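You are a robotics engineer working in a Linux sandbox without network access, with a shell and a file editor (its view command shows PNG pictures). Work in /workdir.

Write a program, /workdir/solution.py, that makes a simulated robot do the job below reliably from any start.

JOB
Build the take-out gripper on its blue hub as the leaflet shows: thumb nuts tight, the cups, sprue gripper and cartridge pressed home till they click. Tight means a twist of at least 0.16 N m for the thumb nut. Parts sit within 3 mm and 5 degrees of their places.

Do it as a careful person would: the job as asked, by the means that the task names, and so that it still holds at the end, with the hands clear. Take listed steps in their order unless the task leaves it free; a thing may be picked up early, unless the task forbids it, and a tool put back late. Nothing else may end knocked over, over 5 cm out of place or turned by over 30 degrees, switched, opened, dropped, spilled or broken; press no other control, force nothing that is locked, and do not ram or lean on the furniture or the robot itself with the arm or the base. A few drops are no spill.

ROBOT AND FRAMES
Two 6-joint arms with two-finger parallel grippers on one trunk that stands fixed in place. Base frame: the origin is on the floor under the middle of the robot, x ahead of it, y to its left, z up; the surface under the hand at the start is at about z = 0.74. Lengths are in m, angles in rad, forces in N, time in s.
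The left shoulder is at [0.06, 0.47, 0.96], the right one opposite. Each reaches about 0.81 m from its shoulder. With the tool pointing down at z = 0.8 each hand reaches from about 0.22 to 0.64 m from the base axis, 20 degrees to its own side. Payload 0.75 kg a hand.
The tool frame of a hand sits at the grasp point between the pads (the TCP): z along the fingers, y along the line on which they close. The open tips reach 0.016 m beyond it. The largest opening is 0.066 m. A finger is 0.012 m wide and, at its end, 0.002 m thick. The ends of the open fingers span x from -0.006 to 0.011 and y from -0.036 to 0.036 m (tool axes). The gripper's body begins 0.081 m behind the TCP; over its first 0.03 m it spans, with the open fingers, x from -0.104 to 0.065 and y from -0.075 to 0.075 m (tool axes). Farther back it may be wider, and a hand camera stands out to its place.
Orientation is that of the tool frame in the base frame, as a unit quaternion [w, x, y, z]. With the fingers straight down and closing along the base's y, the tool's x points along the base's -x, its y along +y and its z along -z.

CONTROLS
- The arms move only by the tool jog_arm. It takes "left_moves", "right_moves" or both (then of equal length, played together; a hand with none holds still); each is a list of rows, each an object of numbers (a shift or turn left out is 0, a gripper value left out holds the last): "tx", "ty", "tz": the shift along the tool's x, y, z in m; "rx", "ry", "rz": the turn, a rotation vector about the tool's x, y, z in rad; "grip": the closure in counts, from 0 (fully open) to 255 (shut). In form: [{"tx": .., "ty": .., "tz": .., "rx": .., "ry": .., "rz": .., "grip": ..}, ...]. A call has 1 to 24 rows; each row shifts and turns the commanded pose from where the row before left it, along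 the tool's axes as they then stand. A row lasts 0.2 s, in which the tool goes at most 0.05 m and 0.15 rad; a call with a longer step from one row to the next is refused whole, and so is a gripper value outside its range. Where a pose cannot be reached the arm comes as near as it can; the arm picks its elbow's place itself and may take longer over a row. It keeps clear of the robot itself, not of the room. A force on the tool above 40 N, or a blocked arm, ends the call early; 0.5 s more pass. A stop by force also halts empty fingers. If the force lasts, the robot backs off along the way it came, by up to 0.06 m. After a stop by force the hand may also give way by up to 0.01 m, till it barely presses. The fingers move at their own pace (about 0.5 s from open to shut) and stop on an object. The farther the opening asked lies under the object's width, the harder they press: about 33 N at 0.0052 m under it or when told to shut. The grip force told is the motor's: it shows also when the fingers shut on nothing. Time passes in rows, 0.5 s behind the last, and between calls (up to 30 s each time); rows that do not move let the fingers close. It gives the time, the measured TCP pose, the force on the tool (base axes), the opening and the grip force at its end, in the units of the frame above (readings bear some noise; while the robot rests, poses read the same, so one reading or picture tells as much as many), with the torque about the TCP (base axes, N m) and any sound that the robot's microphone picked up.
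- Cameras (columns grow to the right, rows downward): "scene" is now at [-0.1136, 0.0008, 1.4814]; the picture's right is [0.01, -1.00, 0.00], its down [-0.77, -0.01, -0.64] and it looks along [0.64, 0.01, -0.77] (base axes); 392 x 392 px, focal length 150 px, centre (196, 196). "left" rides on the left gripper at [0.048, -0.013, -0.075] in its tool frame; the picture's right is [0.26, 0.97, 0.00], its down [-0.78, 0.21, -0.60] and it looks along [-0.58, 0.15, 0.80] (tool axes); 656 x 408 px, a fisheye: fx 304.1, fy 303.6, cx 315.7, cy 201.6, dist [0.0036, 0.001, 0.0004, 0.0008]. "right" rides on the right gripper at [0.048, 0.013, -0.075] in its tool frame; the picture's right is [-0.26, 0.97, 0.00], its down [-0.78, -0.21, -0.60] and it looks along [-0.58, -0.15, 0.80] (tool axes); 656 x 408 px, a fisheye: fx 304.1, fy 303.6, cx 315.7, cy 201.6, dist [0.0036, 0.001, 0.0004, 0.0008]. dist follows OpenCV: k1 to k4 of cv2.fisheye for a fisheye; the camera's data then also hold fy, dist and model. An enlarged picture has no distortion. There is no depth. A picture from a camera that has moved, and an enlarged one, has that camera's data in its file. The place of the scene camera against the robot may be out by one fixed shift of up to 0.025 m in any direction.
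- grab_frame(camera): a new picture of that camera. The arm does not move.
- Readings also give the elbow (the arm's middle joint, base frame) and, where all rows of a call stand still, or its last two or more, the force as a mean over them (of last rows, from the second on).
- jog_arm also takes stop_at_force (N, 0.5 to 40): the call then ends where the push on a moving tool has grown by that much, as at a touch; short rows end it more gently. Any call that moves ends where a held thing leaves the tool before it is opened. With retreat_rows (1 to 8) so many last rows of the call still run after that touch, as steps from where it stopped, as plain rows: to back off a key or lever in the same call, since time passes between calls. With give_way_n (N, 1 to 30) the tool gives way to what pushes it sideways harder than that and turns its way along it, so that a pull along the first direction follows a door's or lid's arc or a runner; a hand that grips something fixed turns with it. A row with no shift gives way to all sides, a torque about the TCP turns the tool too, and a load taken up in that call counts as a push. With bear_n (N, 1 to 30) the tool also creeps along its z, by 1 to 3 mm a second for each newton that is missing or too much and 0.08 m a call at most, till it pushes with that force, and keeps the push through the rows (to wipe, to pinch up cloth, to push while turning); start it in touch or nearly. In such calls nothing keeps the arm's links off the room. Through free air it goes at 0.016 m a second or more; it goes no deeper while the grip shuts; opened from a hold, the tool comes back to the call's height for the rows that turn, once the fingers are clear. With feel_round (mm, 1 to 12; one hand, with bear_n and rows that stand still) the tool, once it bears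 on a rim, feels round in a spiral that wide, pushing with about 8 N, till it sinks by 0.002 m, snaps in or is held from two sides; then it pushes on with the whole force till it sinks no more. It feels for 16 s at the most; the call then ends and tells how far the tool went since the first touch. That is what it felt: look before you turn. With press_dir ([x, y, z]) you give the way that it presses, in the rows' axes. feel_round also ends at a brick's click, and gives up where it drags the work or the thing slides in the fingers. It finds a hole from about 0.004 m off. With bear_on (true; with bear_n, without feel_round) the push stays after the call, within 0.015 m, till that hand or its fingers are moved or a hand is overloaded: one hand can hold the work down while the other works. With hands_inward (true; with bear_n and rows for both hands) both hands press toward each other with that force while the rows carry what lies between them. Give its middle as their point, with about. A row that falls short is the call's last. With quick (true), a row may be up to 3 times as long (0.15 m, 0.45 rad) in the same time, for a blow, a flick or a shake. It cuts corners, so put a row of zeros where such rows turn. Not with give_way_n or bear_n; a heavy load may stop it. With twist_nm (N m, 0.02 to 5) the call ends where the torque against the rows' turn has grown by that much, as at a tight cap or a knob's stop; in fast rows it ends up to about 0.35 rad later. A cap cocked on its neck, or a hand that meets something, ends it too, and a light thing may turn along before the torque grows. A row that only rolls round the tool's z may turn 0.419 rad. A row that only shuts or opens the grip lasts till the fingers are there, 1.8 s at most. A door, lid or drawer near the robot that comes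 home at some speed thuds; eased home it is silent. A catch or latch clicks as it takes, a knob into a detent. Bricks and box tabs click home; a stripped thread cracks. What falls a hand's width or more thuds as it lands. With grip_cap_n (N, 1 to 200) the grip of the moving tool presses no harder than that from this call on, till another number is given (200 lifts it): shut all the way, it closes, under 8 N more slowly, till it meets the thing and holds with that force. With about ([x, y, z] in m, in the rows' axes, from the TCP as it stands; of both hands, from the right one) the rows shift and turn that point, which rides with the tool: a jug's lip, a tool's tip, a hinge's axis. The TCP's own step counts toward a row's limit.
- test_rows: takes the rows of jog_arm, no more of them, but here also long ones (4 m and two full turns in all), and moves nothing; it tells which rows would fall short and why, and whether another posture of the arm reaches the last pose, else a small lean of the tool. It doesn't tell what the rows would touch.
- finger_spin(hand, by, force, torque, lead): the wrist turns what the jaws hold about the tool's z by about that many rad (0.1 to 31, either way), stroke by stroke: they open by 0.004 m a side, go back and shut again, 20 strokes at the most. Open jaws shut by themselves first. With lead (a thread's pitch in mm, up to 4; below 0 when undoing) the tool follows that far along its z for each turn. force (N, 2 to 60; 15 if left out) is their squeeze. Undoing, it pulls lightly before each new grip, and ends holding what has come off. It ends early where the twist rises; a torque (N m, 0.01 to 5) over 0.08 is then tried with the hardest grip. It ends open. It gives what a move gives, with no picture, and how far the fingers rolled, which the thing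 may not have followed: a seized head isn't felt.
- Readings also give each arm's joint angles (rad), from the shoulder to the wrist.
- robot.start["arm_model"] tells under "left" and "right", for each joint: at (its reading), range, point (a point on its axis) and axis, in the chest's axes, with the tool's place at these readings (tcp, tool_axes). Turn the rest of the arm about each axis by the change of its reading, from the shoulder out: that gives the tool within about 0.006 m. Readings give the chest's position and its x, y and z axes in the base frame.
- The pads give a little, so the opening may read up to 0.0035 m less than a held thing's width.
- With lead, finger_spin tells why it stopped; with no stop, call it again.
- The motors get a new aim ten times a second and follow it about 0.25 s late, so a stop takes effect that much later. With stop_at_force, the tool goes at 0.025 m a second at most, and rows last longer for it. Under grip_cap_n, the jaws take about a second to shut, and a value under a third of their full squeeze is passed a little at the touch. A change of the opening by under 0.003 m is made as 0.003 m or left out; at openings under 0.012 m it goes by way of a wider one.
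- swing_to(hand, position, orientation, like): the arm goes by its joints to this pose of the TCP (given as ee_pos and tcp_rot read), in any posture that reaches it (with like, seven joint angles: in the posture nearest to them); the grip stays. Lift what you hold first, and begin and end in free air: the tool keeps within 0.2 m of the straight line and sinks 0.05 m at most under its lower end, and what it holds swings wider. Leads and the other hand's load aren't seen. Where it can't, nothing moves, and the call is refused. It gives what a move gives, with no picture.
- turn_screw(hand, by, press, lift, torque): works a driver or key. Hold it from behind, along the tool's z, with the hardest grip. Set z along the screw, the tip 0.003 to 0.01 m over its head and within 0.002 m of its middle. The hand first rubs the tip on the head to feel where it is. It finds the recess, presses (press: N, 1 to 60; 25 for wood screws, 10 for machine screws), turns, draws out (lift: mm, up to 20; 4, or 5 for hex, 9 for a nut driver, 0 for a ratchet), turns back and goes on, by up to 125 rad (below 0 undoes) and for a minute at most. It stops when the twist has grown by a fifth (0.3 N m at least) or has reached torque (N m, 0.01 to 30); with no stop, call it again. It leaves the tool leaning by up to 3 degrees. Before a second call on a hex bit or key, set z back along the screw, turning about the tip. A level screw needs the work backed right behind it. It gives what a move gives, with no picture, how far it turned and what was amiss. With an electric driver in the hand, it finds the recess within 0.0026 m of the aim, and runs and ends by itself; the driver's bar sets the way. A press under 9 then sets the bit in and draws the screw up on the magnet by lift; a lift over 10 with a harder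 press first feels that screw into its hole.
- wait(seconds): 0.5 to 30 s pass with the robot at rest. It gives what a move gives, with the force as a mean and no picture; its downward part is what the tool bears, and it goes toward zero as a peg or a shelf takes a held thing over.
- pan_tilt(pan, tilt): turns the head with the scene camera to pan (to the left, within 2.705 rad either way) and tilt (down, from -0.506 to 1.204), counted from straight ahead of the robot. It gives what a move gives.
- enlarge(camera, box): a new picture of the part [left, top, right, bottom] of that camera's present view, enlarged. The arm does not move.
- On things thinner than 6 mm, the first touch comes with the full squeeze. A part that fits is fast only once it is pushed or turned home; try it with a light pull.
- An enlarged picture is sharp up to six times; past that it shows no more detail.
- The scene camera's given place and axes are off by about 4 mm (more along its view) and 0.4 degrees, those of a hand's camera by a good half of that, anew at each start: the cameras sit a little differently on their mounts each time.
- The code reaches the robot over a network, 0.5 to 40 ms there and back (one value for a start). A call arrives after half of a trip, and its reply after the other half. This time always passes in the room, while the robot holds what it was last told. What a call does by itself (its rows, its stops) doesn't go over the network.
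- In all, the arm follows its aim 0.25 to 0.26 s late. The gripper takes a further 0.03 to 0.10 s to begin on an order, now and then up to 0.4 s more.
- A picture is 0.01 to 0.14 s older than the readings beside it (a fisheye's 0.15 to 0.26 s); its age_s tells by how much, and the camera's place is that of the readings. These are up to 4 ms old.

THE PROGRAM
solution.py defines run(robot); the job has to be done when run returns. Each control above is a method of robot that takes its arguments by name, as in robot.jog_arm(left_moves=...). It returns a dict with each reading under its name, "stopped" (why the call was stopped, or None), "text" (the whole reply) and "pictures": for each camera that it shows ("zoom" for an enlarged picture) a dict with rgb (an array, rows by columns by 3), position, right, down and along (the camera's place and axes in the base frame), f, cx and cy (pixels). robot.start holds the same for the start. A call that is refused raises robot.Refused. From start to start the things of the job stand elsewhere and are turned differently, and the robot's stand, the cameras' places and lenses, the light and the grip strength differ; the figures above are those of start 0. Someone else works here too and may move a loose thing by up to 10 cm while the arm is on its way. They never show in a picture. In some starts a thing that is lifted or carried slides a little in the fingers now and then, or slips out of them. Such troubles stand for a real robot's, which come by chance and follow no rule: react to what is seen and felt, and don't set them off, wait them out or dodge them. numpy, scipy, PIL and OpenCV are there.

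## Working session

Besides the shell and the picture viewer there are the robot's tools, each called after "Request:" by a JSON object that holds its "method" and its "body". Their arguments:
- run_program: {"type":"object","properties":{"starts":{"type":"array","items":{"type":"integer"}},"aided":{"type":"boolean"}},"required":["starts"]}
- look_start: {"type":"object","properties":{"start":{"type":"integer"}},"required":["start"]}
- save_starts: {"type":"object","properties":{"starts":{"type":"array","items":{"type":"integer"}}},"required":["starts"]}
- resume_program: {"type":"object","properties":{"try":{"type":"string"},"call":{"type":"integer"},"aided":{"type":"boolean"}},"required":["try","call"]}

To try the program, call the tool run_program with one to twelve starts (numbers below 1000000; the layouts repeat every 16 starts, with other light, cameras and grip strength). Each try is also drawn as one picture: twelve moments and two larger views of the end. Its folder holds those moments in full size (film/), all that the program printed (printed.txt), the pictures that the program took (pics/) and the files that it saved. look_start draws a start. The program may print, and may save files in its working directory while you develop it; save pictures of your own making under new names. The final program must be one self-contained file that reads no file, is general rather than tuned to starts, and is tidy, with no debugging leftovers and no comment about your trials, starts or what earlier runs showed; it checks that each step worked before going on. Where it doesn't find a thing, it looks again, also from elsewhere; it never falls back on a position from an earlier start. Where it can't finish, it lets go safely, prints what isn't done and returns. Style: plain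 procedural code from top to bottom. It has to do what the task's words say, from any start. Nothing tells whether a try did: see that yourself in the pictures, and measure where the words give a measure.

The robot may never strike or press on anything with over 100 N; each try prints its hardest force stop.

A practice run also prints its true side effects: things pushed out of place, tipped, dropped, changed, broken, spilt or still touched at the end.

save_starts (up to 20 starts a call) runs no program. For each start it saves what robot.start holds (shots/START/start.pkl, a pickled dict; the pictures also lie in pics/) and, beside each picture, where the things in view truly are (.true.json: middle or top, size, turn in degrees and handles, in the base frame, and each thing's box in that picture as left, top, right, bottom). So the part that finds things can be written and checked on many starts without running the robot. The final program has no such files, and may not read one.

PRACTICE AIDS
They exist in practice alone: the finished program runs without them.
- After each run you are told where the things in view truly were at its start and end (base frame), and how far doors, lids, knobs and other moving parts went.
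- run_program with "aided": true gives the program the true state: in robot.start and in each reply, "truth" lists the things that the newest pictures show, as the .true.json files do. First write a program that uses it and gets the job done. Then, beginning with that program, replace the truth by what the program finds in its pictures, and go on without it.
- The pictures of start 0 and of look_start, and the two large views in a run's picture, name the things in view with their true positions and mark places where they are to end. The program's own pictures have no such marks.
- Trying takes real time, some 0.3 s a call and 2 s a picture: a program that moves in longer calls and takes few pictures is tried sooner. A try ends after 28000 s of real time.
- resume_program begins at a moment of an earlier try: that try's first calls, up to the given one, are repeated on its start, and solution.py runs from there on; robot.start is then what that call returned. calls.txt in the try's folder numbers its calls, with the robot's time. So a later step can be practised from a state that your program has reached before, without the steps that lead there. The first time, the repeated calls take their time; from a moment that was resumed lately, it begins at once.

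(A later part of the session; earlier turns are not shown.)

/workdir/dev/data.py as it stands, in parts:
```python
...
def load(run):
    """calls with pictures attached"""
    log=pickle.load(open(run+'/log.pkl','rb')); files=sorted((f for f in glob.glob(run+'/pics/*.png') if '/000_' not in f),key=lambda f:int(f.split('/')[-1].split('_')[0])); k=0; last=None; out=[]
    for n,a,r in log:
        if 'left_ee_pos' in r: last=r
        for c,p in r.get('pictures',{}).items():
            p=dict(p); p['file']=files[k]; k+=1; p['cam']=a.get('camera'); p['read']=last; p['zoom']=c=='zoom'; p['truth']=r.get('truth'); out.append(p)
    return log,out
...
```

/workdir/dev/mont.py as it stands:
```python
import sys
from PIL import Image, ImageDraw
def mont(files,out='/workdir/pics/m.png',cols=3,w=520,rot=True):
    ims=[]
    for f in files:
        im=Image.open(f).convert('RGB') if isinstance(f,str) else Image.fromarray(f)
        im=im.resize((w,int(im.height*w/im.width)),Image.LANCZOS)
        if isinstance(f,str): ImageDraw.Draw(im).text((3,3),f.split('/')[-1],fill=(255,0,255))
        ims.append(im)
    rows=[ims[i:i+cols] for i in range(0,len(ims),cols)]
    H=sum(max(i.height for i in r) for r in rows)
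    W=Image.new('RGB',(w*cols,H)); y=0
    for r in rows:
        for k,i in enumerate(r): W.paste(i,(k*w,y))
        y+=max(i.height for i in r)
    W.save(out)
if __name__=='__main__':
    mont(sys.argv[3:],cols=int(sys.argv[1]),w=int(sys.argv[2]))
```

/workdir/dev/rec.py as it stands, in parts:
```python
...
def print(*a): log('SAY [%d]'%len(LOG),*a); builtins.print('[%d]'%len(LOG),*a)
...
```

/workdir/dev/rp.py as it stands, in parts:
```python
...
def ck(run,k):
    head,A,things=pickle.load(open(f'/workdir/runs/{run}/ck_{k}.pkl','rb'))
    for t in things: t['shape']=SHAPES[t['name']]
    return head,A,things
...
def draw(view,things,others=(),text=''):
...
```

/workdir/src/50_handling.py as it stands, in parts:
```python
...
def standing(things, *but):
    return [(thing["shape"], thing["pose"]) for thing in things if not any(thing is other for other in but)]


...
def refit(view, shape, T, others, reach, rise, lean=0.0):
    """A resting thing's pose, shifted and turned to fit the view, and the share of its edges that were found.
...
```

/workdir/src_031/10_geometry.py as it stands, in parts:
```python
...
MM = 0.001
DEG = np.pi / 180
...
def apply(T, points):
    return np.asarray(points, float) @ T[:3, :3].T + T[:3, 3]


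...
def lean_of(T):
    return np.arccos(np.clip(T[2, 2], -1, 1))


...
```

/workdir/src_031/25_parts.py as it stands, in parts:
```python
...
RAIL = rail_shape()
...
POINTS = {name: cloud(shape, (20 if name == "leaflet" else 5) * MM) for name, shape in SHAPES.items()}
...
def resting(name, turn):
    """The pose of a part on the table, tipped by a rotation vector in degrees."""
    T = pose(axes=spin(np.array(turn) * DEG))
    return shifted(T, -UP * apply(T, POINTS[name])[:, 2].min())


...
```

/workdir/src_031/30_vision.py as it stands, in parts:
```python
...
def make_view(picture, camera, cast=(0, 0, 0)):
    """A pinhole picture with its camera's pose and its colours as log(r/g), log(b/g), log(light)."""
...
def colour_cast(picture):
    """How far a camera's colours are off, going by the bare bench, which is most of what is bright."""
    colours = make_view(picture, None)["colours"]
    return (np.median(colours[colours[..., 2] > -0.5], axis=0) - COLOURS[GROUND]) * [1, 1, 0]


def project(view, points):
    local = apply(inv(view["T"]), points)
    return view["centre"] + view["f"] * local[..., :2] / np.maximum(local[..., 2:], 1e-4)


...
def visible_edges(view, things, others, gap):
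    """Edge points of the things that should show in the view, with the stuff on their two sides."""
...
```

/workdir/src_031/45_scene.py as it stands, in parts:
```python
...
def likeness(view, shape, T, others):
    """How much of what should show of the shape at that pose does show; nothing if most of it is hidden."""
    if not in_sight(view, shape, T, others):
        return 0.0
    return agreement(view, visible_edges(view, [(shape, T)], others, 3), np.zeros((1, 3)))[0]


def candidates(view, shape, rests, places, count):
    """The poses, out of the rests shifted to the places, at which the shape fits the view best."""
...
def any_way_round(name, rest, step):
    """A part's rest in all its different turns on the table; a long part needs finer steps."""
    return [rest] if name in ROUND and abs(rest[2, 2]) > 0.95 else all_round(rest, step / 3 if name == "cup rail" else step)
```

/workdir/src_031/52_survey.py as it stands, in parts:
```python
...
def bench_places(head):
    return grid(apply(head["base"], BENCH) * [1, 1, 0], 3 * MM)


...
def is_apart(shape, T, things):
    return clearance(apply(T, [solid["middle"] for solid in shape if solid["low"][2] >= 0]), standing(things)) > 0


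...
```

```bash
cd /workdir && ls dev | tr '\n' ' ' && echo && cat dev/rec.py dev/mk.sh dev/rp.py dev/off.py && ls runs | tail -30 && cat dev/t48.py
```

```text
ba0.py ba1.py base0.py bench.py crop.py data.py e1.py e10.py e11.py e12.py e13.py e14.py e2.py e3.py e4.py e5.py e6.py e7.py e8.py e9.py ed.py env.py finger.py hubfit.pkl hubpos.py kin.py kindata.pkl last.sh mk.sh models.py mont.py mount.py off.py rec.py replay.py rp.py setup.py t1.py t10.py t11.py t12.py t13.py t14.py t15.py t16.py t17.py t18.py t19.py t2.py t20.py t21.py t22.py t23.py t24.py t25.py t26.py t3.py t30.py t31.py t32.py t33.py t34.py t35.py t36.py t37.py t38.py t39.py t4.py t40.py t41.py t42.py t43.py t44.py t45.py t46.py t47.py t48.py t49.py t5.py t50.py t51.py t52.py t53.py t6.py t7.py t8.py t9.py x1.py x2.py x3.py 

import pickle,time,traceback
np.set_printoptions(precision=2,suppress=True,linewidth=170)
LOG=[]; NOTES=[]; T0=time.time(); LAST={}
class Rec:
    def __init__(s,robot): s._r=robot; s.start=robot.start; s.Refused=robot.Refused
    def __getattr__(s,n):
        def f(**k):
            try: r=getattr(s._r,n)(**k)
            except s.Refused as e: log('   REFUSED',n,e); raise
            LOG.append((n,k,{a:(b if a!='pictures' else {c:{x:y for x,y in p.items() if x!='rgb'} for c,p in b.items()}) for a,b in r.items()}))
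            if r['stopped']: log('   [%d] %s stopped: %s'%(len(LOG),n,r['stopped']))
            if r.get('heard'): log('   [%d] heard %s'%(len(LOG),r['heard']))
            return r
        return f
_look=look
def look(arm,*a,**k):
    v=_look(arm,*a,**k); LOG[-1][2]['pictures']['zoom'].update(T=v['T'],mount=arm['mount'].copy(),width=arm['width'],call=len(LOG),cast=arm['cast'],held=arm['held'] and (arm['held']['name'],held_pose(arm))); return v
def dump(): pickle.dump(LOG,open('log.pkl','wb'))
def mmdeg(T): return np.round(pose_step(T)*[1000,1000,1000,57.3,57.3,57.3],2)
def debug(view,things,others,text):
    log('  [%d] %s'%(len(LOG),text))
    im=(255*(view['rgb']/255)**0.7).astype(np.uint8)
    e=visible_edges(view,list(things),list(others),4)
    if len(e['pixels']):
        o,c=find_edges(view,e,3)
        for p,a,b in zip(e['pixels'],o,c):
            cv2.circle(im,tuple(int(v) for v in np.round(p*8)),8,(0,255,0) if abs(a)<1.5 and b>0.15 else (255,0,255),-1,cv2.LINE_AA,3)
    cv2.putText(im,'%d '%len(LOG)+text[:32],(4,22),0,0.8,(255,255,0),2)
    cv2.imwrite('d%04d_%s.jpg'%(len(LOG),text.split()[0]),im[...,::-1])
    if text.startswith('survey'): pickle.dump({k:(x.astype(np.uint8) if k=='rgb' else x) for k,x in view.items() if k not in('colours','paints')},open('v%04d.pkl'%len(LOG),'wb'))
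import builtins
def log(*a):
    with open('dbg.txt','a') as f: builtins.print(*a,file=f)
def print(*a): log('SAY [%d]'%len(LOG),*a); builtins.print('[%d]'%len(LOG),*a)
def checkpoint(k,head,A,things):
    st=({k:v for k,v in head.items() if k!='robot'},{h:{k:v for k,v in a.items() if k not in('robot',)} for h,a in A.items()},things)
    pickle.dump(st,open('ck_%s.pkl'%k,'wb')); log('CHECKPOINT',k,len(LOG),LOG and LOG[-1][2].get('clock'),'real %.0f cpu %.0f'%(time.time()-T0,time.process_time())); dump()
def tilt_(T): return (180-lean_of(T)/DEG)*np.sign(-T[2,0]+1e-9)
def sh(p): 
    if p['merit']<-0.5: return 'none'
    a,b=p['start']@p['hold'],p['goal']@p['hold']
    return '%s m%.1f y%.0f t%.0f>%.0f h%.0f>%.0f start %s goal %s'%(p['arm']['hand'],p['merit']*1000,tips_of(p['hold'])[1]*1000,tilt_(a),tilt_(b),heading_of(a)/DEG,heading_of(b)/DEG,p['start'][:2,3],p['goal'][:3,3])
_run=run
def run(robot):
    try: _run(Rec(robot)); log('END',len(LOG),'real %.0f cpu %.0f'%(time.time()-T0,time.process_time()))
    except Exception: log(traceback.format_exc()); raise
    finally: dump()
#!/bin/bash
# dev build with logging; optional extra file appended
cd /workdir; cat $(ls src/[1-5]*.py) dev/rec.py $1 > solution.py; python3 -c "import solution"
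# offline replay of a run's pictures
exec(open('/workdir/dev/off.py').read())
from PIL import Image
import re,os
def log(*a): pass
def mmdeg(T): return np.round(pose_step(T)*[1000,1000,1000,57.3,57.3,57.3],2)
_L={}
def LOG(run):
    if run not in _L: _L[run]=pickle.load(open(f'/workdir/runs/{run}/log.pkl','rb'))
    return _L[run]
_Z={}
def zfile(run,call):
    if run not in _Z:
        fs=sorted(glob.glob(f'/workdir/runs/{run}/pics/*_zoom.png'),key=lambda f:int(os.path.basename(f).split('_')[0]))
        _Z[run]=dict(zip([i+1 for i,e in enumerate(LOG(run)) if e[0]=='enlarge'],fs))
    return _Z[run].get(call)
def zoom(run,call):
    z=dict(LOG(run)[call-1][2]['pictures']['zoom']); z['rgb']=np.array(Image.open(zfile(run,call)).convert('RGB')); return z
def view_of(run,call):
    z=zoom(run,call); v=make_view(z,z['T'],z['cast']); v.update(tool=z['T']@inv(z['mount']),width=z['width'],held=z['held'],mount=z['mount']); return v
def ck(run,k):
    head,A,things=pickle.load(open(f'/workdir/runs/{run}/ck_{k}.pkl','rb'))
    for t in things: t['shape']=SHAPES[t['name']]
    return head,A,things
def has(run,call): return zfile(run,call) is not None
def lines(run,pat,step=None):
    t=open(f'/workdir/runs/{run}/dbg.txt').read()
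    if step is not None:
        if 'CHECKPOINT %d '%step not in t: return []
        t=t.split('CHECKPOINT %d '%step)[1].split('CHECKPOINT')[0]
    return [(int(m.group(1)),l) for l in t.split('\n') for m in [re.match(r'\s*\[(\d+)\] '+pat,l)] if m]
def draw(view,things,others=(),text=''):
    im=(255*(view['rgb']/255)**0.7).astype(np.uint8).copy()
    e=visible_edges(view,list(things),list(others),4)
    if len(e['pixels']):
        o,c=find_edges(view,e,3)
        for p,a,b in zip(e['pixels'],o,c):
            cv2.circle(im,tuple(int(v) for v in np.round(p*8)),8,(0,255,0) if abs(a)<1.5 and b>0.15 else (255,0,255),-1,cv2.LINE_AA,3)
    cv2.putText(im,text[:40],(4,22),0,0.7,(255,255,0),2)
    return im
from mont import mont
RUNS=[os.path.basename(d) for d in sorted(glob.glob('/workdir/runs/02[56]_start*'))]
import sys,glob,pickle,time; sys.path.insert(0,'/workdir/dev')
for f in sorted(glob.glob('/workdir/src/[1-5]*.py')): exec(compile(open(f).read(),f,'exec'))
np.set_printoptions(precision=2,suppress=True,linewidth=170)
class R0:
    def __init__(s,n=0): s.start=pickle.load(open(f'/workdir/shots/{n}/start.pkl','rb'))
def arms(n=0):
    r=R0(n); A={h:make_arm(r,h) for h in('left','right')}
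    for a in A.values(): a['base']=inv(upright([0.515,-0.065,0.74]))
    return A
def reach(a,T): return norm(T[:3,3]-WRIST*T[:3,2]-shoulder(a))
027_start8
027_start9
028_start14
028_start33
029_start10
029_start11
029_start12
029_start14
029_start34
029_start35
029_start36
029_start41
029_start45
029_start5
029_start6
029_start7
030_start14
030_start33
031_start46
031_start47
031_start48
031_start49
031_start50
031_start51
031_start52
031_start53
031_start54
031_start55
031_start58
031_start59
import pickle,sys,glob,re
import numpy as np
for d in sorted(glob.glob(sys.argv[1])):
    L=pickle.load(open(d+'/log.pkl','rb'))
    t=open(d+'/dbg.txt').read(); cps=[(int(a),int(b)) for a,b in re.findall(r'CHECKPOINT (\d+) (\d+)',t)]
    for h in('left','right'):
        last=None; grab=None
        for i,(n,k,r) in enumerate(L):
            if h+'_gripper_width' not in r: continue
            w=r[h+'_gripper_width']; mine=(k.get('hand')==h or h+'_moves' in k)
            g=[x['grip'] for x in k.get(h+'_moves',[]) if 'grip' in x]
            if g: grab=(i,w) if g[-1]>140 and r[h+'_finger_force']>5 and w>0.005 else None
            elif grab and (w<0.6*grab[1] or (mine and 'left the' in str(r['stopped']))):
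                step=max([a for a,b in cps if b<=i]+[-1])
                nx=[x[2] for x in L[i+1:i+8] if h+'_gripper_width' in x[2]]
                print(d[5:],h,'step',step,'call',i+1,'grab',grab[0]+1,'w %.1f -> %.1f'%(grab[1]*1000,w*1000),'z %.3f'%r[h+'_ee_pos'][2],'z0 %.3f'%L[grab[0]][2][h+'_ee_pos'][2],'dt %.1f'%(r['clock']-L[grab[0]][2]['clock']),'dist %.3f'%np.linalg.norm(np.array(r[h+'_ee_pos'])-L[grab[0]][2][h+'_ee_pos']),str(r['stopped'])[:50],r.get('heard'))
                if w<0.6*grab[1]: grab=None
```

```bash
cd /workdir && python3 dev/t48.py 'runs/0[23][5-91]_*' 2>&1 | cut -c1-220 | head -60; nproc; free -g
```

```text
026_start4 right step 1 call 158 grab 157 w 28.6 -> 26.6 z 0.852 z0 0.828 dt 1.1 dist 0.025 stopped in row 3 (right hand): the held thing left None
026_start7 left step 0 call 78 grab 77 w 13.3 -> 0.0 z 0.826 z0 0.804 dt 1.8 dist 0.022 stopped in row 4 (left hand): the held thing left  None
027_start10 left step 3 call 473 grab 472 w 22.3 -> 0.0 z 0.787 z0 0.765 dt 1.2 dist 0.023 stopped in row 4 (left hand): the held thing left  None
027_start14 left step 0 call 84 grab 83 w 13.2 -> 6.5 z 0.821 z0 0.803 dt 1.3 dist 0.018 None None
027_start32 left step 1 call 173 grab 169 w 13.3 -> 0.0 z 0.838 z0 0.803 dt 5.1 dist 0.093 stopped in row 7 (left hand): the held thing left  None
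027_start33 right step 2 call 431 grab 430 w 22.2 -> 0.0 z 0.860 z0 0.858 dt 1.6 dist 0.002 stopped in row 3 (right hand): the held thing left None
027_start33 right step 8 call 960 grab 938 w 18.9 -> 0.0 z 0.901 z0 0.818 dt 30.0 dist 0.222 stopped in row 5 (right hand): the held thing left None
027_start6 right step 0 call 114 grab 110 w 19.5 -> 0.0 z 0.808 z0 0.766 dt 4.9 dist 0.075 stopped in row 6 (right hand): the held thing left None
027_start7 right step 3 call 724 grab 722 w 22.7 -> 0.0 z 0.854 z0 0.852 dt 10.7 dist 0.021 stopped in row 6 (right hand): the held thing left None
027_start9 left step 1 call 157 grab 156 w 13.3 -> 0.0 z 0.824 z0 0.804 dt 1.5 dist 0.019 stopped in row 4 (left hand): the held thing left  None
029_start11 left step 1 call 205 grab 194 w 13.3 -> 0.0 z 0.798 z0 0.806 dt 14.1 dist 0.008 stopped in row 6 (left hand): the held thing left  None
029_start12 right step 3 call 807 grab 805 w 22.7 -> 0.0 z 0.855 z0 0.857 dt 8.4 dist 0.014 stopped in row 5 (right hand): the force on the to None
031_start48 left step 2 call 314 grab 309 w 22.9 -> 0.0 z 0.782 z0 0.765 dt 5.6 dist 0.065 stopped in row 7 (left hand): the held thing left  None
031_start54 left step 0 call 119 grab 114 w 13.4 -> 0.0 z 0.835 z0 0.805 dt 5.6 dist 0.064 stopped in row 6 (left hand): the held thing left  None
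031_start55 right step 0 call 161 grab 156 w 19.5 -> 0.0 z 0.836 z0 0.759 dt 5.7 dist 0.107 stopped in row 9 (right hand): the held thing left None
2
               total        used        free      shared  buff/cache   available
Mem:               3           0           3           0           0           3
Swap:              0           0           0
```

```bash
cd /workdir && grep -v glide runs/031_start55/dbg.txt | cut -c1-200 | sed -n 20,110p; cat dev/t52.py dev/t53.py
```

```text
  [44] hub 0.92 [ 0.15 -0.12 -0.29 -0.05  0.03 -0.02]
left map [ -18.     -9.75   -0.47    1.3     1.27   -0.34    9.71    2.36 -126.86   -1.39    0.99    1.98]
  [53] fingers 1.00 [ 2.66  1.19 -2.71 -0.01  0.   -0.18] cast [-0.01  0.    0.  ]
  [57] hub 0.92 [23.76  5.75 -6.17 -3.77 -0.3   1.98]
  [61] hub 0.98 [-1.55  1.16 -0.05  0.08  0.32  0.15]
  [65] hub 0.97 [ 0.77  0.24  0.51 -0.01 -0.16 -0.02]
  [69] hub 0.86 [ 0.48  0.25  0.22  0.04 -0.11 -0.02]
  [73] hub 0.97 [-0.1  -0.15  0.18 -0.07  0.01  0.  ]
  [77] hub 0.97 [-0.07 -0.39  0.07 -0.02  0.    0.04]
  [81] hub 0.98 [ 0.1   0.03 -0.24  0.04  0.03  0.03]
  [85] hub 0.91 [ 0.15 -0.22  0.01 -0.02  0.03  0.02]
right map [-12.38 -25.74  -0.52 -21.57   0.97  -8.    76.06   5.8  -18.67  -1.91   0.71  -0.29]
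CHECKPOINT 0 89 103.8 real 169 cpu 22
  [98] survey 14
plan cup rail [(-997.0, True), (3.0, False), (-1000.0, False), (-997.0, True), (3.7, False), (2.2, False)] left m7.7 y44 t0>0 h-66>-30 start [0.02 0.19] goal [-0.17  0.1   0.  ]
  [104] locate cup rail 0.91 [ 0.61  0.23 -1.46  0.    0.    0.29]
  [108] locate cup rail 0.89 [-0.02  0.18 -0.23  0.    0.    0.01]
closed 0.0133 32.8 [-0.09  0.36 -0.7 ] [ 0.7  -0.51  3.85]
lifted 0.0133 32.6 [ 8.36 -5.02 -2.6 ]
     free 0.88 [-1.43  0.38  1.13  0.19  1.33 -0.22]
  [116] grip cup rail 0.88 [-1.43  0.38  1.13  0.19  1.33 -0.22]
     free 0.92 [-0.67  0.13  1.06 -0.08  0.83 -0.23]
  [120] grip cup rail 0.92 [-0.67  0.13  1.06 -0.08  0.83 -0.23]
down [ 0.38 -0.85 -2.59  0.03 -0.12 -0.19] [-0.1 -1.   2.3]
  [140] survey 14
plan cup rail [(-997.0, True), (3.0, False), (-1000.0, False), (5.0, True)] right m2.0 y0 t30>30 h110>90 start [-0.16  0.1 ] goal [0.04 0.   0.07]
  [146] locate cup rail 0.89 [ 0.18  0.07 -1.2   0.    0.   -0.47]
  [150] locate cup rail 0.82 [-0.13 -0.78 -0.02  0.    0.   -0.07]
closed 0.0195 33.0 [-0.47 -0.67  0.49] [ 1.17  1.67 -0.33]
lifted 0.0195 32.9 [ 0.15  0.23 -3.64]
     free 0.73 [-0.41  0.04 -0.21 -0.45  0.07  0.16]
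  [160] grip cup rail 0.73 [-0.41  0.04 -0.21 -0.45  0.07  0.16]
   [161] jog_arm stopped: stopped in row 9 (right hand): the held thing left the tool; the commanded pose is now the measured one
SAY [163] Trying again: the right hand was stopped: stopped in row 9 (right hand): the held thing left the tool; the commanded pose is now the measured one.
  lost cup rail 0.01 [43.06  0.   66.    0.    0.    0.06]
  [182] survey 13
plan cup rail [(-997.0, True), (3.0, False), (-1000.0, False)] left m5.2 y44 t27>27 h-31>-0 start [0.14 0.18] goal [-0.17  0.1   0.  ]
  [188] locate cup rail 0.95 [ 1.09  0.43 -1.78  0.    0.    0.47]
  [192] locate cup rail 0.91 [-0.07 -0.26  0.29  0.    0.   -0.01]
closed 0.0133 33.6 [0.47 0.3  0.5 ] [ 8.91 -4.54 -0.42]
lifted 0.0133 33.2 [-8.44  4.39 -0.71]
     free 0.87 [ 0.19 -0.12 -0.51 -0.04  0.3   0.1 ]
  [202] grip cup rail 0.87 [ 0.19 -0.12 -0.51 -0.04  0.3   0.1 ]
     free 0.87 [ 0.07 -0.07  0.21  0.7  -0.07  1.19]
  [207] grip cup rail 0.87 [ 0.07 -0.07  0.21  0.7  -0.07  1.19]
down [ 0.18  1.11 -0.66  0.01 -0.02  0.12] [-1.6  1.3  3.6]
  [227] survey 13
plan cup rail [(5.0, True)] right m2.0 y0 t30>30 h110>90 start [-0.17  0.1 ] goal [0.04 0.   0.07]
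  [233] locate cup rail 0.88 [-0.04 -0.   -1.26  0.    0.   -0.5 ]
  [237] locate cup rail 0.79 [-0.06 -0.61  0.32  0.    0.    0.05]
closed 0.0195 33.3 [-0.22  0.21 -0.33] [1.85 2.01 0.12]
lifted 0.0195 33.5 [ 1.34  1.92 -3.46]
     free 0.73 [-0.32  0.04  0.26 -0.04 -0.02  0.22]
  [245] grip cup rail 0.73 [-0.32  0.04  0.26 -0.04 -0.02  0.22]
     free 0.80 [ 0.06 -0.05 -0.19  0.3   0.17 -0.13]
  [249] grip cup rail 0.80 [ 0.06 -0.05 -0.19  0.3   0.17 -0.13]
     free 0.81 [-0.01 -0.02  0.02 -0.01 -0.02  0.01]
  [252] grip cup rail 0.81 [-0.01 -0.02  0.02 -0.01 -0.02  0.01]
  hover [ 1.01 -0.23  8.23] [-0.16 -0.32 -0.02]
     sunk [-0.74 -0.79  1.57] [-5.78 -3.87 -0.98]
     sunk [-0.7  -0.39 -3.23] [-1.28 -0.96  0.12]
  tried cup rail [0. 0. 0.] landed [-0.7  -0.39 -3.23] True
  rail [-0.12 -0.55  0.13 -0.08 -0.14 -0.15] [-2.7 -1.2  4.2]
  [268] seat cup rail 0.94 [ 0.27 -0.22 -1.03  0.    0.    0.15]
CHECKPOINT 1 268 None real 508 cpu 88
  [281] survey 13
  found cup rail 0.70 [-122.3    71.17    9.97  -15.48   89.04   15.48]
  [287] survey 14
plan cup rail [(-991.0, False), (-1000.0, False), (-1000.0, False)] none
SAY [287] Trying again: there is no way to take a cup rail.
  lost cup rail 0.38 [-121.61   70.8     9.97  -15.6    89.02   15.6 ]
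  [300] survey 13
  found cup rail 0.65 [-122.49   71.74    9.97  -15.46   89.04   15.46]
  [306] survey 14
plan cup rail [(-991.0, False), (-1000.0, False), (-1000.0, False)] none
SAY [306] Trying again: there is no way to take a cup rail.
  [316] survey 14
plan cup rail [(-991.0, False), (-1000.0, False), (-1000.0, False)] none
SAY [316] Trying again: there is no way to take a cup rail.
  [325] survey 14
plan cup rail [(-991.0, False), (-1000.0, False), (-1000.0, False)] none
SAY [325] Trying again: there is no way to take a cup rail.
  [333] survey 14
plan cup rail [(-991.0, False), (-1000.0, False), (-1000.0, False)] none
SAY [333] Trying again: there is no way to take a cup rail.
  [341] survey 14
plan cup rail [(-991.0, False), (-1000.0, False), (-1000.0, False)] none
SAY [341] Trying again: there is no way to take a cup rail.
  lost cup rail 0.38 [-121.61   70.8     9.97  -15.62   89.02   15.62]
  [353] survey 13
  found cup rail 0.65 [-122.29   71.42    9.97  -15.45   89.04   15.45]
exec(open('/workdir/dev/rp.py').read())
run,k,name='029_start11',1,'cup rail'
head,A,things=ck(run,k); things=[dict(t,entered=t['fitted']) for t in things if t['fitted'] or t['name']!=name]
ims=[]
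for f in sorted(glob.glob(f'runs/{run}/v*.pkl'))[4:12]:
    v=pickle.load(open(f,'rb')); p=dict(rgb=v['rgb'],f=v['f'],cx=v['centre'][0],cy=v['centre'][1]); view=make_view(p,v['T'],colour_cast(p))
    T=step_pose(np.array([120.34,76.89,9.97,-101.64,40.85,101.64])*[MM,MM,MM,DEG,DEG,DEG]); o=standing(things)
    T,s=refit(view,RAIL,T,o,4*MM,0.01*MM); c=project(view,corners([(RAIL,T)]).mean(0)).astype(int)
    print(f,'%.0f'%v['f'],'share %.2f like %.2f'%(s,likeness(view,RAIL,T,o)),is_apart(RAIL,T,things),c)
    if 0<c[0]<view['rgb'].shape[1] and 0<c[1]<view['rgb'].shape[0] and len(ims)<3:
        e=visible_edges(view,[(RAIL,T)],o,3); im=np.pad(v['rgb'],((100,100),(100,100),(0,0)))[c[1]:c[1]+200,c[0]:c[0]+200]; im=cv2.resize(im,(600,600),interpolation=cv2.INTER_CUBIC)
        for i in range(len(e['points'])):
            ok=agreement(view,{a:b[i:i+1] for a,b in e.items()},np.zeros((1,3)))[0]
            cv2.circle(im,tuple(int(x) for x in (e['pixels'][i]-c+100.5)*3),2,(0,255,0) if ok else (255,0,255),-1)
        ims.append(im)
Image.fromarray(np.hstack(ims)).save('/tmp/a.png')
exec(open('/workdir/dev/rp.py').read())
run,k,name='029_start11',1,'cup rail'
head,A,things=ck(run,k); things=[dict(t,entered=t['fitted']) for t in things if t['fitted'] or t['name']!=name]
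for c in (222,255,279):
    v=pickle.load(open(f'runs/{run}/v{c:04d}.pkl','rb')); p=dict(rgb=v['rgb'],f=v['f'],cx=v['centre'][0],cy=v['centre'][1]); view=make_view(p,v['T'],colour_cast(p))
    t0=time.time(); G=candidates(view,RAIL,any_way_round(name,RESTS[name][1],12),bench_places(head),20); print(time.time()-t0)
    for T in G: print(T[:3,3]*1000,'%.0f'%(np.arctan2(T[1,2],T[0,2])/DEG),'%.2f %.2f'%(likeness(view,RAIL,T,[]),likeness(view,RAIL,T,standing(things))),end=' | ')
    print()
```

```bash
cd /workdir && grep -v glide runs/031_start54/dbg.txt | cut -c1-200 | sed -n 1,120p; ls runs/031_start54 runs/031_start55 | grep -v jpg | tr '\n' ' '
```

```text
  [14] find hub 0.94 [527.38 -67.32   2.21  -0.23   0.38   0.25]
  found leaflet 0.97 [230.83  68.73   0.     0.     0.    -0.62]
  found peg board 0.88 [  63.84 -192.53    0.      0.      0.      0.35]
  found parts block 0.88 [-178.25 -159.91    0.      0.      0.    -17.18]
  found cup rail 1.00 [-12.85 194.03   0.     0.     0.    -2.84]
  found cup rail 0.99 [151.55 145.92   0.     0.     0.   -28.75]
  found thumb nut 1.00 [-170.9   196.34   -0.      0.      0.     -0.  ]
  found thumb nut 1.00 [-72.33 152.67   0.     0.     0.    -0.  ]
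  found suction cup 1.00 [  96.07 -160.58   10.      0.      0.      0.  ]
  found suction cup 1.00 [  96.57 -224.61   10.      0.      0.      0.  ]
  found suction cup 1.00 [  32.6  -225.11   10.      0.      0.     -0.  ]
  found suction cup 1.00 [  32.1  -160.98   10.      0.      0.     -0.  ]
  found sprue gripper 0.99 [-168.63 -127.37   18.      0.      0.    -18.45]
  found vacuum cartridge 0.96 [-188.3  -192.31   18.      0.      0.      0.  ]
  [23] survey 14
  [28] fingers 0.97 [-1.8  -1.99  3.05  0.37  0.29 -0.02] cast [-0.03  0.04  0.  ]
  [32] hub 0.92 [-11.29   5.79   1.87  -1.2   -0.31  -0.78]
  [36] hub 0.95 [ 0.97  0.38 -0.73  0.42 -0.13  0.08]
  [40] hub 0.96 [-0.42 -0.26  0.52  0.21  0.12  0.09]
  [44] hub 0.92 [ 0.21  0.18 -0.24 -0.    0.08 -0.  ]
left map [  7.45  -6.94  -0.04  -3.53  -0.12   0.73 -24.98  -5.1   20.72   2.11   1.89  -0.32]
  [53] fingers 0.90 [ 0.89  2.94  0.16 -0.04 -0.09 -0.08] cast [-0.07  0.05  0.  ]
  [57] hub 0.90 [ -5.97 -11.78   0.54  -1.02  -0.2   -0.24]
  [61] hub 0.97 [-0.43  0.36  0.83  0.03  0.08 -0.09]
  [65] hub 0.97 [-0.2  -0.89  0.26  0.17  0.07 -0.  ]
  [69] hub 0.88 [ 0.09 -0.22 -0.32  0.09 -0.04  0.05]
  [73] hub 0.98 [ 0.05 -0.18  0.01 -0.02 -0.09 -0.07]
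  [77] hub 0.97 [-0.   -0.39  0.18 -0.01 -0.06 -0.03]
  [81] hub 0.96 [ 0.25  0.12  0.08  0.03 -0.1  -0.03]
  [85] hub 0.92 [ 0.19  0.32 -0.12 -0.06  0.06  0.02]
right map [ 15.28  -6.8    0.93  -1.4   -3.26   9.41  18.81  -9.43 -13.23  -0.44   0.31  -0.21]
CHECKPOINT 0 89 104.6 real 168 cpu 21
  [98] survey 14
plan cup rail [(-997.0, True), (4.0, False), (3.0, False), (-997.0, True), (2.1, False), (-1000.0, False)] left m7.8 y44 t0>0 h-23>-80 start [-0.01  0.19] goal [-0.2  0.1  0. ]
  [104] locate cup rail 0.97 [-0.57 -0.96 -0.94  0.    0.    0.37]
  [108] locate cup rail 0.96 [0.02 0.06 0.31 0.   0.   0.08]
closed 0.0134 32.8 [-0.58  0.38  1.29] [ 2.48 -2.33 -0.29]
lifted 0.0134 32.5 [ 0.72 -0.84 -3.42]
     free 0.93 [ 0.16  0.12 -0.33 -0.1   0.19  0.19]
  [118] grip cup rail 0.93 [ 0.16  0.12 -0.33 -0.1   0.19  0.19]
   [119] jog_arm stopped: stopped in row 6 (left hand): the held thing left the tool; the commanded pose is now the measured one
SAY [121] Trying again: the left hand was stopped: stopped in row 6 (left hand): the held thing left the tool; the commanded pose is now the measured one.
  lost cup rail 0.14 [-10.17 190.78  -0.64   0.     0.   171.5 ]
  lost thumb nut 0.54 [-69.28 151.01   0.     0.     0.    -0.  ]
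  [140] survey 12
plan cup rail [(-997.0, True), (2.3, False), (-1000.0, False)] left m2.3 y44 t45>45 h-49>-80 start [0.15 0.15] goal [-0.16  0.1   0.  ]
  [146] locate cup rail 0.94 [ 0.96  0.37 -0.14  0.    0.    0.47]
  [150] locate cup rail 0.91 [-0.28  0.25 -0.31  0.    0.    0.09]
closed 0.0134 32.3 [-0.15  0.2  -0.64] [0.07 0.16 2.09]
lifted 0.0134 33.3 [ 2.94 -1.16 -3.72]
     free 0.85 [-0.28 -0.22 -0.48 -0.39  0.17  0.2 ]
  [160] grip cup rail 0.85 [-0.28 -0.22 -0.48 -0.39  0.17  0.2 ]
     free 0.81 [ 0.01  0.13  0.45  0.06 -0.43  0.4 ]
  [165] grip cup rail 0.81 [ 0.01  0.13  0.45  0.06 -0.43  0.4 ]
down [-0.01 -0.58 -0.35  0.    0.03  0.03] [-2.2  3.8  4. ]
  found cup rail 0.58 [-175.08  103.61   18.      0.      0.    119.01]
  found thumb nut 0.87 [-117.07  152.96   -0.      0.      0.     -0.  ]
  [185] survey 14
plan cup rail [(2.5, True), (4.9, True)] right m1.9 y0 t27>27 h29>90 start [-0.18  0.1 ] goal [0.04 0.   0.07]
  [191] locate cup rail 0.96 [  3.37   9.09 -17.89   0.01   0.16   0.8 ]
  [195] locate cup rail 0.88 [-0.3  -0.6   0.42 -0.    0.    0.05]
closed 0.0196 33.1 [0.09 0.53 0.22] [ 1.16  2.8  -0.02]
lifted 0.0196 32.7 [-0.08  0.47 -3.93]
     free 0.78 [ 0.09  0.06  0.03 -0.05 -0.04  0.08]
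  [207] grip cup rail 0.78 [ 0.09  0.06  0.03 -0.05 -0.04  0.08]
     free 0.80 [ 0.17 -0.01 -0.38  0.14  0.21 -0.  ]
  [212] grip cup rail 0.80 [ 0.17 -0.01 -0.38  0.14  0.21 -0.  ]
     free 0.79 [-0.03 -0.01  0.02  0.01  0.02  0.01]
  [215] grip cup rail 0.79 [-0.03 -0.01  0.02  0.01  0.02  0.01]
  hover [-0.4  -0.71  5.01] [-0.19  0.08  0.03]
     sunk [ 0.12 -0.49  2.26] [-0.76 -0.57 -0.25]
     sunk [-1.07 -0.83 -5.92] [-6.9  -4.33 -1.13]
  tried cup rail [0. 0. 0.] landed [-1.07 -0.83 -5.92] True
  rail [-0.26 -0.3   0.01 -0.2  -0.03  0.06] [-2.8 -3.2  2.5]
  [231] seat cup rail 0.94 [ 0.75  0.07 -0.85  0.    0.    0.07]
CHECKPOINT 1 231 None real 531 cpu 113
  lost cup rail 0.08 [-160.78  107.92   -0.      0.      0.    -59.76]
  lost thumb nut 0.65 [-117.02  153.05   -0.      0.      0.     -0.  ]
  found thumb nut 0.70 [-125.15  183.69    0.      0.      0.     -0.  ]
  [244] survey 13
  found cup rail 0.88 [97.14 27.37 -0.    0.    0.   64.48]
  [250] survey 14
plan cup rail [(-997.0, True), (-1000.0, False), (-1000.0, False)] none
SAY [250] Trying again: there is no way to take a cup rail.
  lost thumb nut 0.73 [-125.43  183.57    0.      0.      0.      0.  ]
  lost cup rail 0.43 [95.96 23.71 -0.    0.    0.   65.2 ]
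  found thumb nut 0.72 [-124.64  183.8    -0.      0.      0.     -0.  ]
  [263] survey 13
  found cup rail 0.70 [101.29  25.38   0.     0.     0.    63.9 ]
  [269] survey 14
plan cup rail [(-997.0, True), (-1000.0, False), (-1000.0, False)] none
SAY [269] Trying again: there is no way to take a cup rail.
  [279] survey 14
plan cup rail [(-997.0, True), (-1000.0, False), (-1000.0, False)] none
SAY [279] Trying again: there is no way to take a cup rail.
  [288] survey 14
plan cup rail [(-997.0, True), (-1000.0, False), (-1000.0, False)] none
SAY [288] Trying again: there is no way to take a cup rail.
  [296] survey 14
plan cup rail [(-997.0, True), (-1000.0, False), (-1000.0, False)] none
SAY [296] Trying again: there is no way to take a cup rail.
  [304] survey 14
plan cup rail [(-997.0, True), (-1000.0, False), (-1000.0, False)] none
SAY [304] Trying again: there is no way to take a cup rail.
  lost thumb nut 0.73 [-124.27  184.04   -0.      0.      0.     -0.  ]
  lost cup rail 0.42 [95.68 22.97  0.    0.    0.   64.44]
  found thumb nut 0.73 [-125.43  183.57   -0.      0.      0.      0.  ]
  [316] survey 13
  found cup rail 0.84 [96.87 28.89  0.    0.    0.   65.59]
  [322] survey 14
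plan cup rail [(-997.0, True), (-1000.0, False), (-1000.0, False)] none
SAY [322] Trying again: there is no way to take a cup rail.
  [332] survey 14
plan cup rail [(-997.0, True), (-1000.0, False), (-1000.0, False)] none
SAY [332] Trying again: there is no way to take a cup rail.
  [341] survey 14
plan cup rail [(-997.0, True), (-1000.0, False), (-1000.0, False)] none
SAY [341] Trying again: there is no way to take a cup rail.
  [349] survey 14
plan cup rail [(-997.0, True), (-1000.0, False), (-1000.0, False)] none
runs/031_start54: calls.txt ck_0.pkl ck_1.pkl dbg.txt film film.png log.pkl pics printed.txt solution.py v0023.pkl v0098.pkl v0140.pkl v0185.pkl v0244.pkl v0250.pkl v0263.pkl v0269.pkl v0279.pkl v0288.pkl v0296.pkl v0304.pkl v0316.pkl v0322.pkl v0332.pkl v0341.pkl v0349.pkl v0357.pkl v0369.pkl v0375.pkl v0385.pkl v0394.pkl v0402.pkl v0410.pkl  runs/031_start55: calls.txt ck_0.pkl ck_1.pkl dbg.txt film film.png log.pkl pics printed.txt solution.py v0023.pkl v0098.pkl v0140.pkl v0182.pkl v0227.pkl v0281.pkl v0287.pkl v0300.pkl v0306.pkl v0316.pkl v0325.pkl v0333.pkl v0341.pkl v0353.pkl v0359.pkl v0369.pkl v0378.pkl v0386.pkl v0394.pkl v0406.pkl v0412.pkl v0422.pkl v0431.pkl v0439.pkl v0447.pkl 
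```

```bash
cd /workdir && python3 - <<'E'
import pickle,numpy as np
s=pickle.load(open('shots/0/start.pkl','rb'))
print(s['arm_model']['right']['range'])
E
python3 dev/mont.py 2>&1 | head -3; cat dev/mont.py; python3 - <<'E'
import sys; sys.path.insert(0,'/workdir/dev')
from PIL import Image
import numpy as np
a=Image.open('/workdir/runs/031_start54/d0250_survey.jpg'); b=Image.open('/workdir/runs/031_start55/d0287_survey.jpg'); c=Image.open('/workdir/runs/031_start54/d0244_survey.jpg')
print(a.size,b.size,c.size)
im=Image.new('RGB',(max(a.size[0]+b.size[0],c.size[0]),a.size[1]+c.size[1])); im.paste(a,(0,0)); im.paste(b,(a.size[0],0)); im.paste(c,(0,a.size[1])); im.save('/tmp/a.png')
E
```

```text
[[-3.05433, 3.05433], [-1.81514, 1.22173], [0.0, 0.0], [0.03491, 3.10669], [-3.05433, 3.05433], [-1.8326, 2.19911], [-3.05433, 3.05433]]
Traceback (most recent call last):
  File "/workdir/dev/mont.py", line 18, in <module>
    mont(sys.argv[3:],cols=int(sys.argv[1]),w=int(sys.argv[2]))
import sys
from PIL import Image, ImageDraw
def mont(files,out='/workdir/pics/m.png',cols=3,w=520,rot=True):
    ims=[]
    for f in files:
        im=Image.open(f).convert('RGB') if isinstance(f,str) else Image.fromarray(f)
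        im=im.resize((w,int(im.height*w/im.width)),Image.LANCZOS)
        if isinstance(f,str): ImageDraw.Draw(im).text((3,3),f.split('/')[-1],fill=(255,0,255))
        ims.append(im)
    rows=[ims[i:i+cols] for i in range(0,len(ims),cols)]
    H=sum(max(i.height for i in r) for r in rows)
    W=Image.new('RGB',(w*cols,H)); y=0
    for r in rows:
        for k,i in enumerate(r): W.paste(i,(k*w,y))
        y+=max(i.height for i in r)
    W.save(out)
if __name__=='__main__':
    mont(sys.argv[3:],cols=int(sys.argv[1]),w=int(sys.argv[2]))
(656, 656) (656, 656) (1332, 603)
```

View /tmp/a.png

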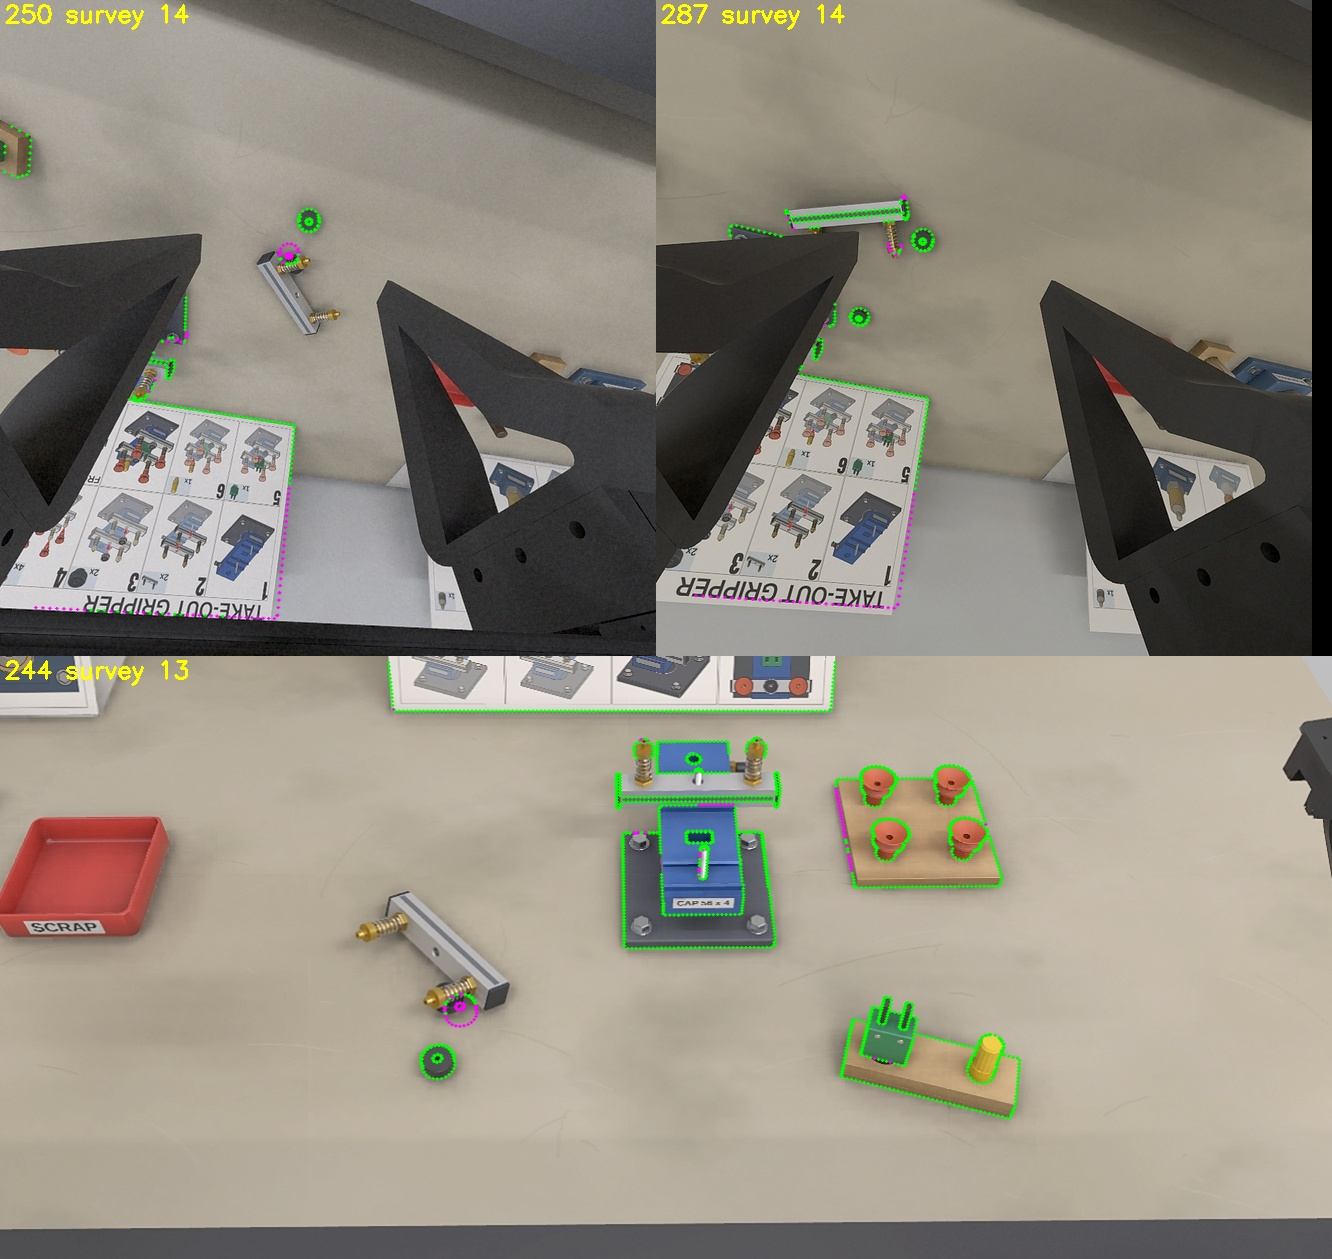

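```bash
cd /workdir && cat > dev/t54.py <<'E'
exec(open('/workdir/dev/rp.py').read())
def sview(run,c):
    v=pickle.load(open(f'runs/{run}/v{c:04d}.pkl','rb')); p=dict(rgb=v['rgb'],f=v['f'],cx=v['centre'][0],cy=v['centre'][1]); return make_view(p,v['T'],colour_cast(p))
name='cup rail'; ims=[]
for run,k,c in (('031_start54',1,244),('031_start55',1,281),('029_start11',1,279)):
    head,A,things=ck(run,k); things=[dict(t,entered=t['fitted']) for t in things if t['fitted'] or t['name'] not in(name,'thumb nut')]
    view=sview(run,c); o=standing(things); out=[]
    for th in (90,67,45,22,0):
        t0=time.time(); G=candidates(view,RAIL,any_way_round(name,resting(name,(0,th,0)),12),bench_places(head),5); t1=time.time()
        for T in G:
            l0=likeness(view,RAIL,T,o)
            if l0<0.3: continue
            T2,s=refit(view,RAIL,T,o,4*MM,2*MM,8*DEG); e,u=(len(visible_edges(view,[(RAIL,T2)],a,3)['points']) for a in(o,[]))
            out.append((s,likeness(view,RAIL,T2,o),l0,th,e/u,T2))
        print(th,'%.1f %.1f s'%(t1-t0,time.time()-t1))
    out.sort(key=lambda x:-x[0]-x[1])
    for s,l,l0,th,vis,T in out[:9]: print(run,'share %.2f like %.2f (%.2f) th %d vis %.2f lean %.0f'%(s,l,l0,th,vis,lean_of(T)/DEG),T[:3,3]*1000,'low %.1f'%(apply(T,POINTS[name])[:,2].min()*1000),is_apart(RAIL,T,things))
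    T=out[0][-1]; cc=project(view,T[:3,3]).astype(int); im=np.pad(draw(view,[(RAIL,T)],o),((100,100),(100,100),(0,0)))[cc[1]:cc[1]+200,cc[0]:cc[0]+200]; ims.append(cv2.resize(im,(500,500),interpolation=cv2.INTER_CUBIC))
Image.fromarray(np.hstack(ims)).save('/tmp/a.png')
E
python3 dev/t54.py
```

```text
90 4.2 0.1 s
67 4.0 0.1 s
45 4.0 0.1 s
22 4.1 0.3 s
0 4.1 0.2 s
031_start54 share 1.00 like 0.59 (0.34) th 45 vis 1.00 lean 69 [-58.32 193.59   4.27] low -5.1 True
031_start54 share 0.99 like 0.59 (0.59) th 67 vis 1.00 lean 69 [-59.63 193.25   5.88] low -3.7 True
031_start54 share 0.46 like 0.42 (0.40) th 0 vis 0.66 lean 4 [101.05 -57.57  -0.17] low -2.0 False
031_start54 share 0.35 like 0.47 (0.50) th 0 vis 1.00 lean 4 [-97.91 190.23   0.72] low -3.4 True
031_start54 share 0.35 like 0.46 (0.52) th 22 vis 0.48 lean 10 [ 94.77 -25.89   3.19] low -2.9 True
031_start54 share 0.35 like 0.34 (0.41) th 22 vis 1.00 lean 19 [-69.6  201.98   1.97] low -1.8 True
031_start54 share 0.21 like 0.22 (0.38) th 22 vis 1.00 lean 23 [-107.    217.76    4.19] low -0.0 True
90 4.1 0.1 s
67 4.0 0.1 s
45 3.9 0.2 s
22 3.9 0.2 s
0 3.9 0.1 s
031_start55 share 0.97 like 0.55 (0.44) th 90 vis 1.00 lean 80 [-118.03   71.4     5.84] low -4.1 True
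031_start55 share 0.72 like 0.34 (0.60) th 45 vis 1.00 lean 93 [-99.97  77.79   6.97] low -4.3 True
031_start55 share 0.38 like 0.60 (0.45) th 22 vis 0.75 lean 23 [80.71 69.1   2.28] low -11.0 True
031_start55 share 0.55 like 0.36 (0.58) th 22 vis 1.00 lean 3 [-107.88   75.28   -0.67] low -1.1 True
031_start55 share 0.36 like 0.43 (0.44) th 45 vis 0.64 lean 25 [42.09 29.15  6.14] low -5.6 False
031_start55 share 0.31 like 0.43 (0.43) th 0 vis 1.00 lean 2 [96.64 93.53  0.19] low -1.8 True
90 4.1 0.2 s
67 4.0 0.1 s
45 4.0 0.0 s
22 4.1 0.2 s
0 3.9 0.3 s
029_start11 share 0.89 like 0.73 (0.71) th 90 vis 0.83 lean 90 [121.29  76.84   8.87] low -1.3 True
029_start11 share 0.79 like 0.52 (0.50) th 90 vis 0.71 lean 90 [106.2   90.79   9.72] low -0.5 True
029_start11 share 0.54 like 0.59 (0.40) th 0 vis 0.62 lean 9 [111.93 -54.     0.22] low -2.2 False
029_start11 share 0.29 like 0.63 (0.60) th 22 vis 1.00 lean 23 [-11.9  125.72   2.15] low -5.0 True
029_start11 share 0.21 like 0.41 (0.41) th 22 vis 1.00 lean 16 [ -5.35 184.59   3.69] low -2.5 True
029_start11 share 0.27 like 0.20 (0.33) th 0 vis 0.38 lean 3 [155.05  58.37   0.78] low -2.8 False
029_start11 share 0.23 like 0.00 (0.36) th 0 vis 0.34 lean 1 [155.54  43.92   0.26] low -0.1 False
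029_start11 share 0.03 like 0.00 (0.32) th 67 vis 0.23 lean 69 [80.67 -0.66  8.44] low -4.6 True
```

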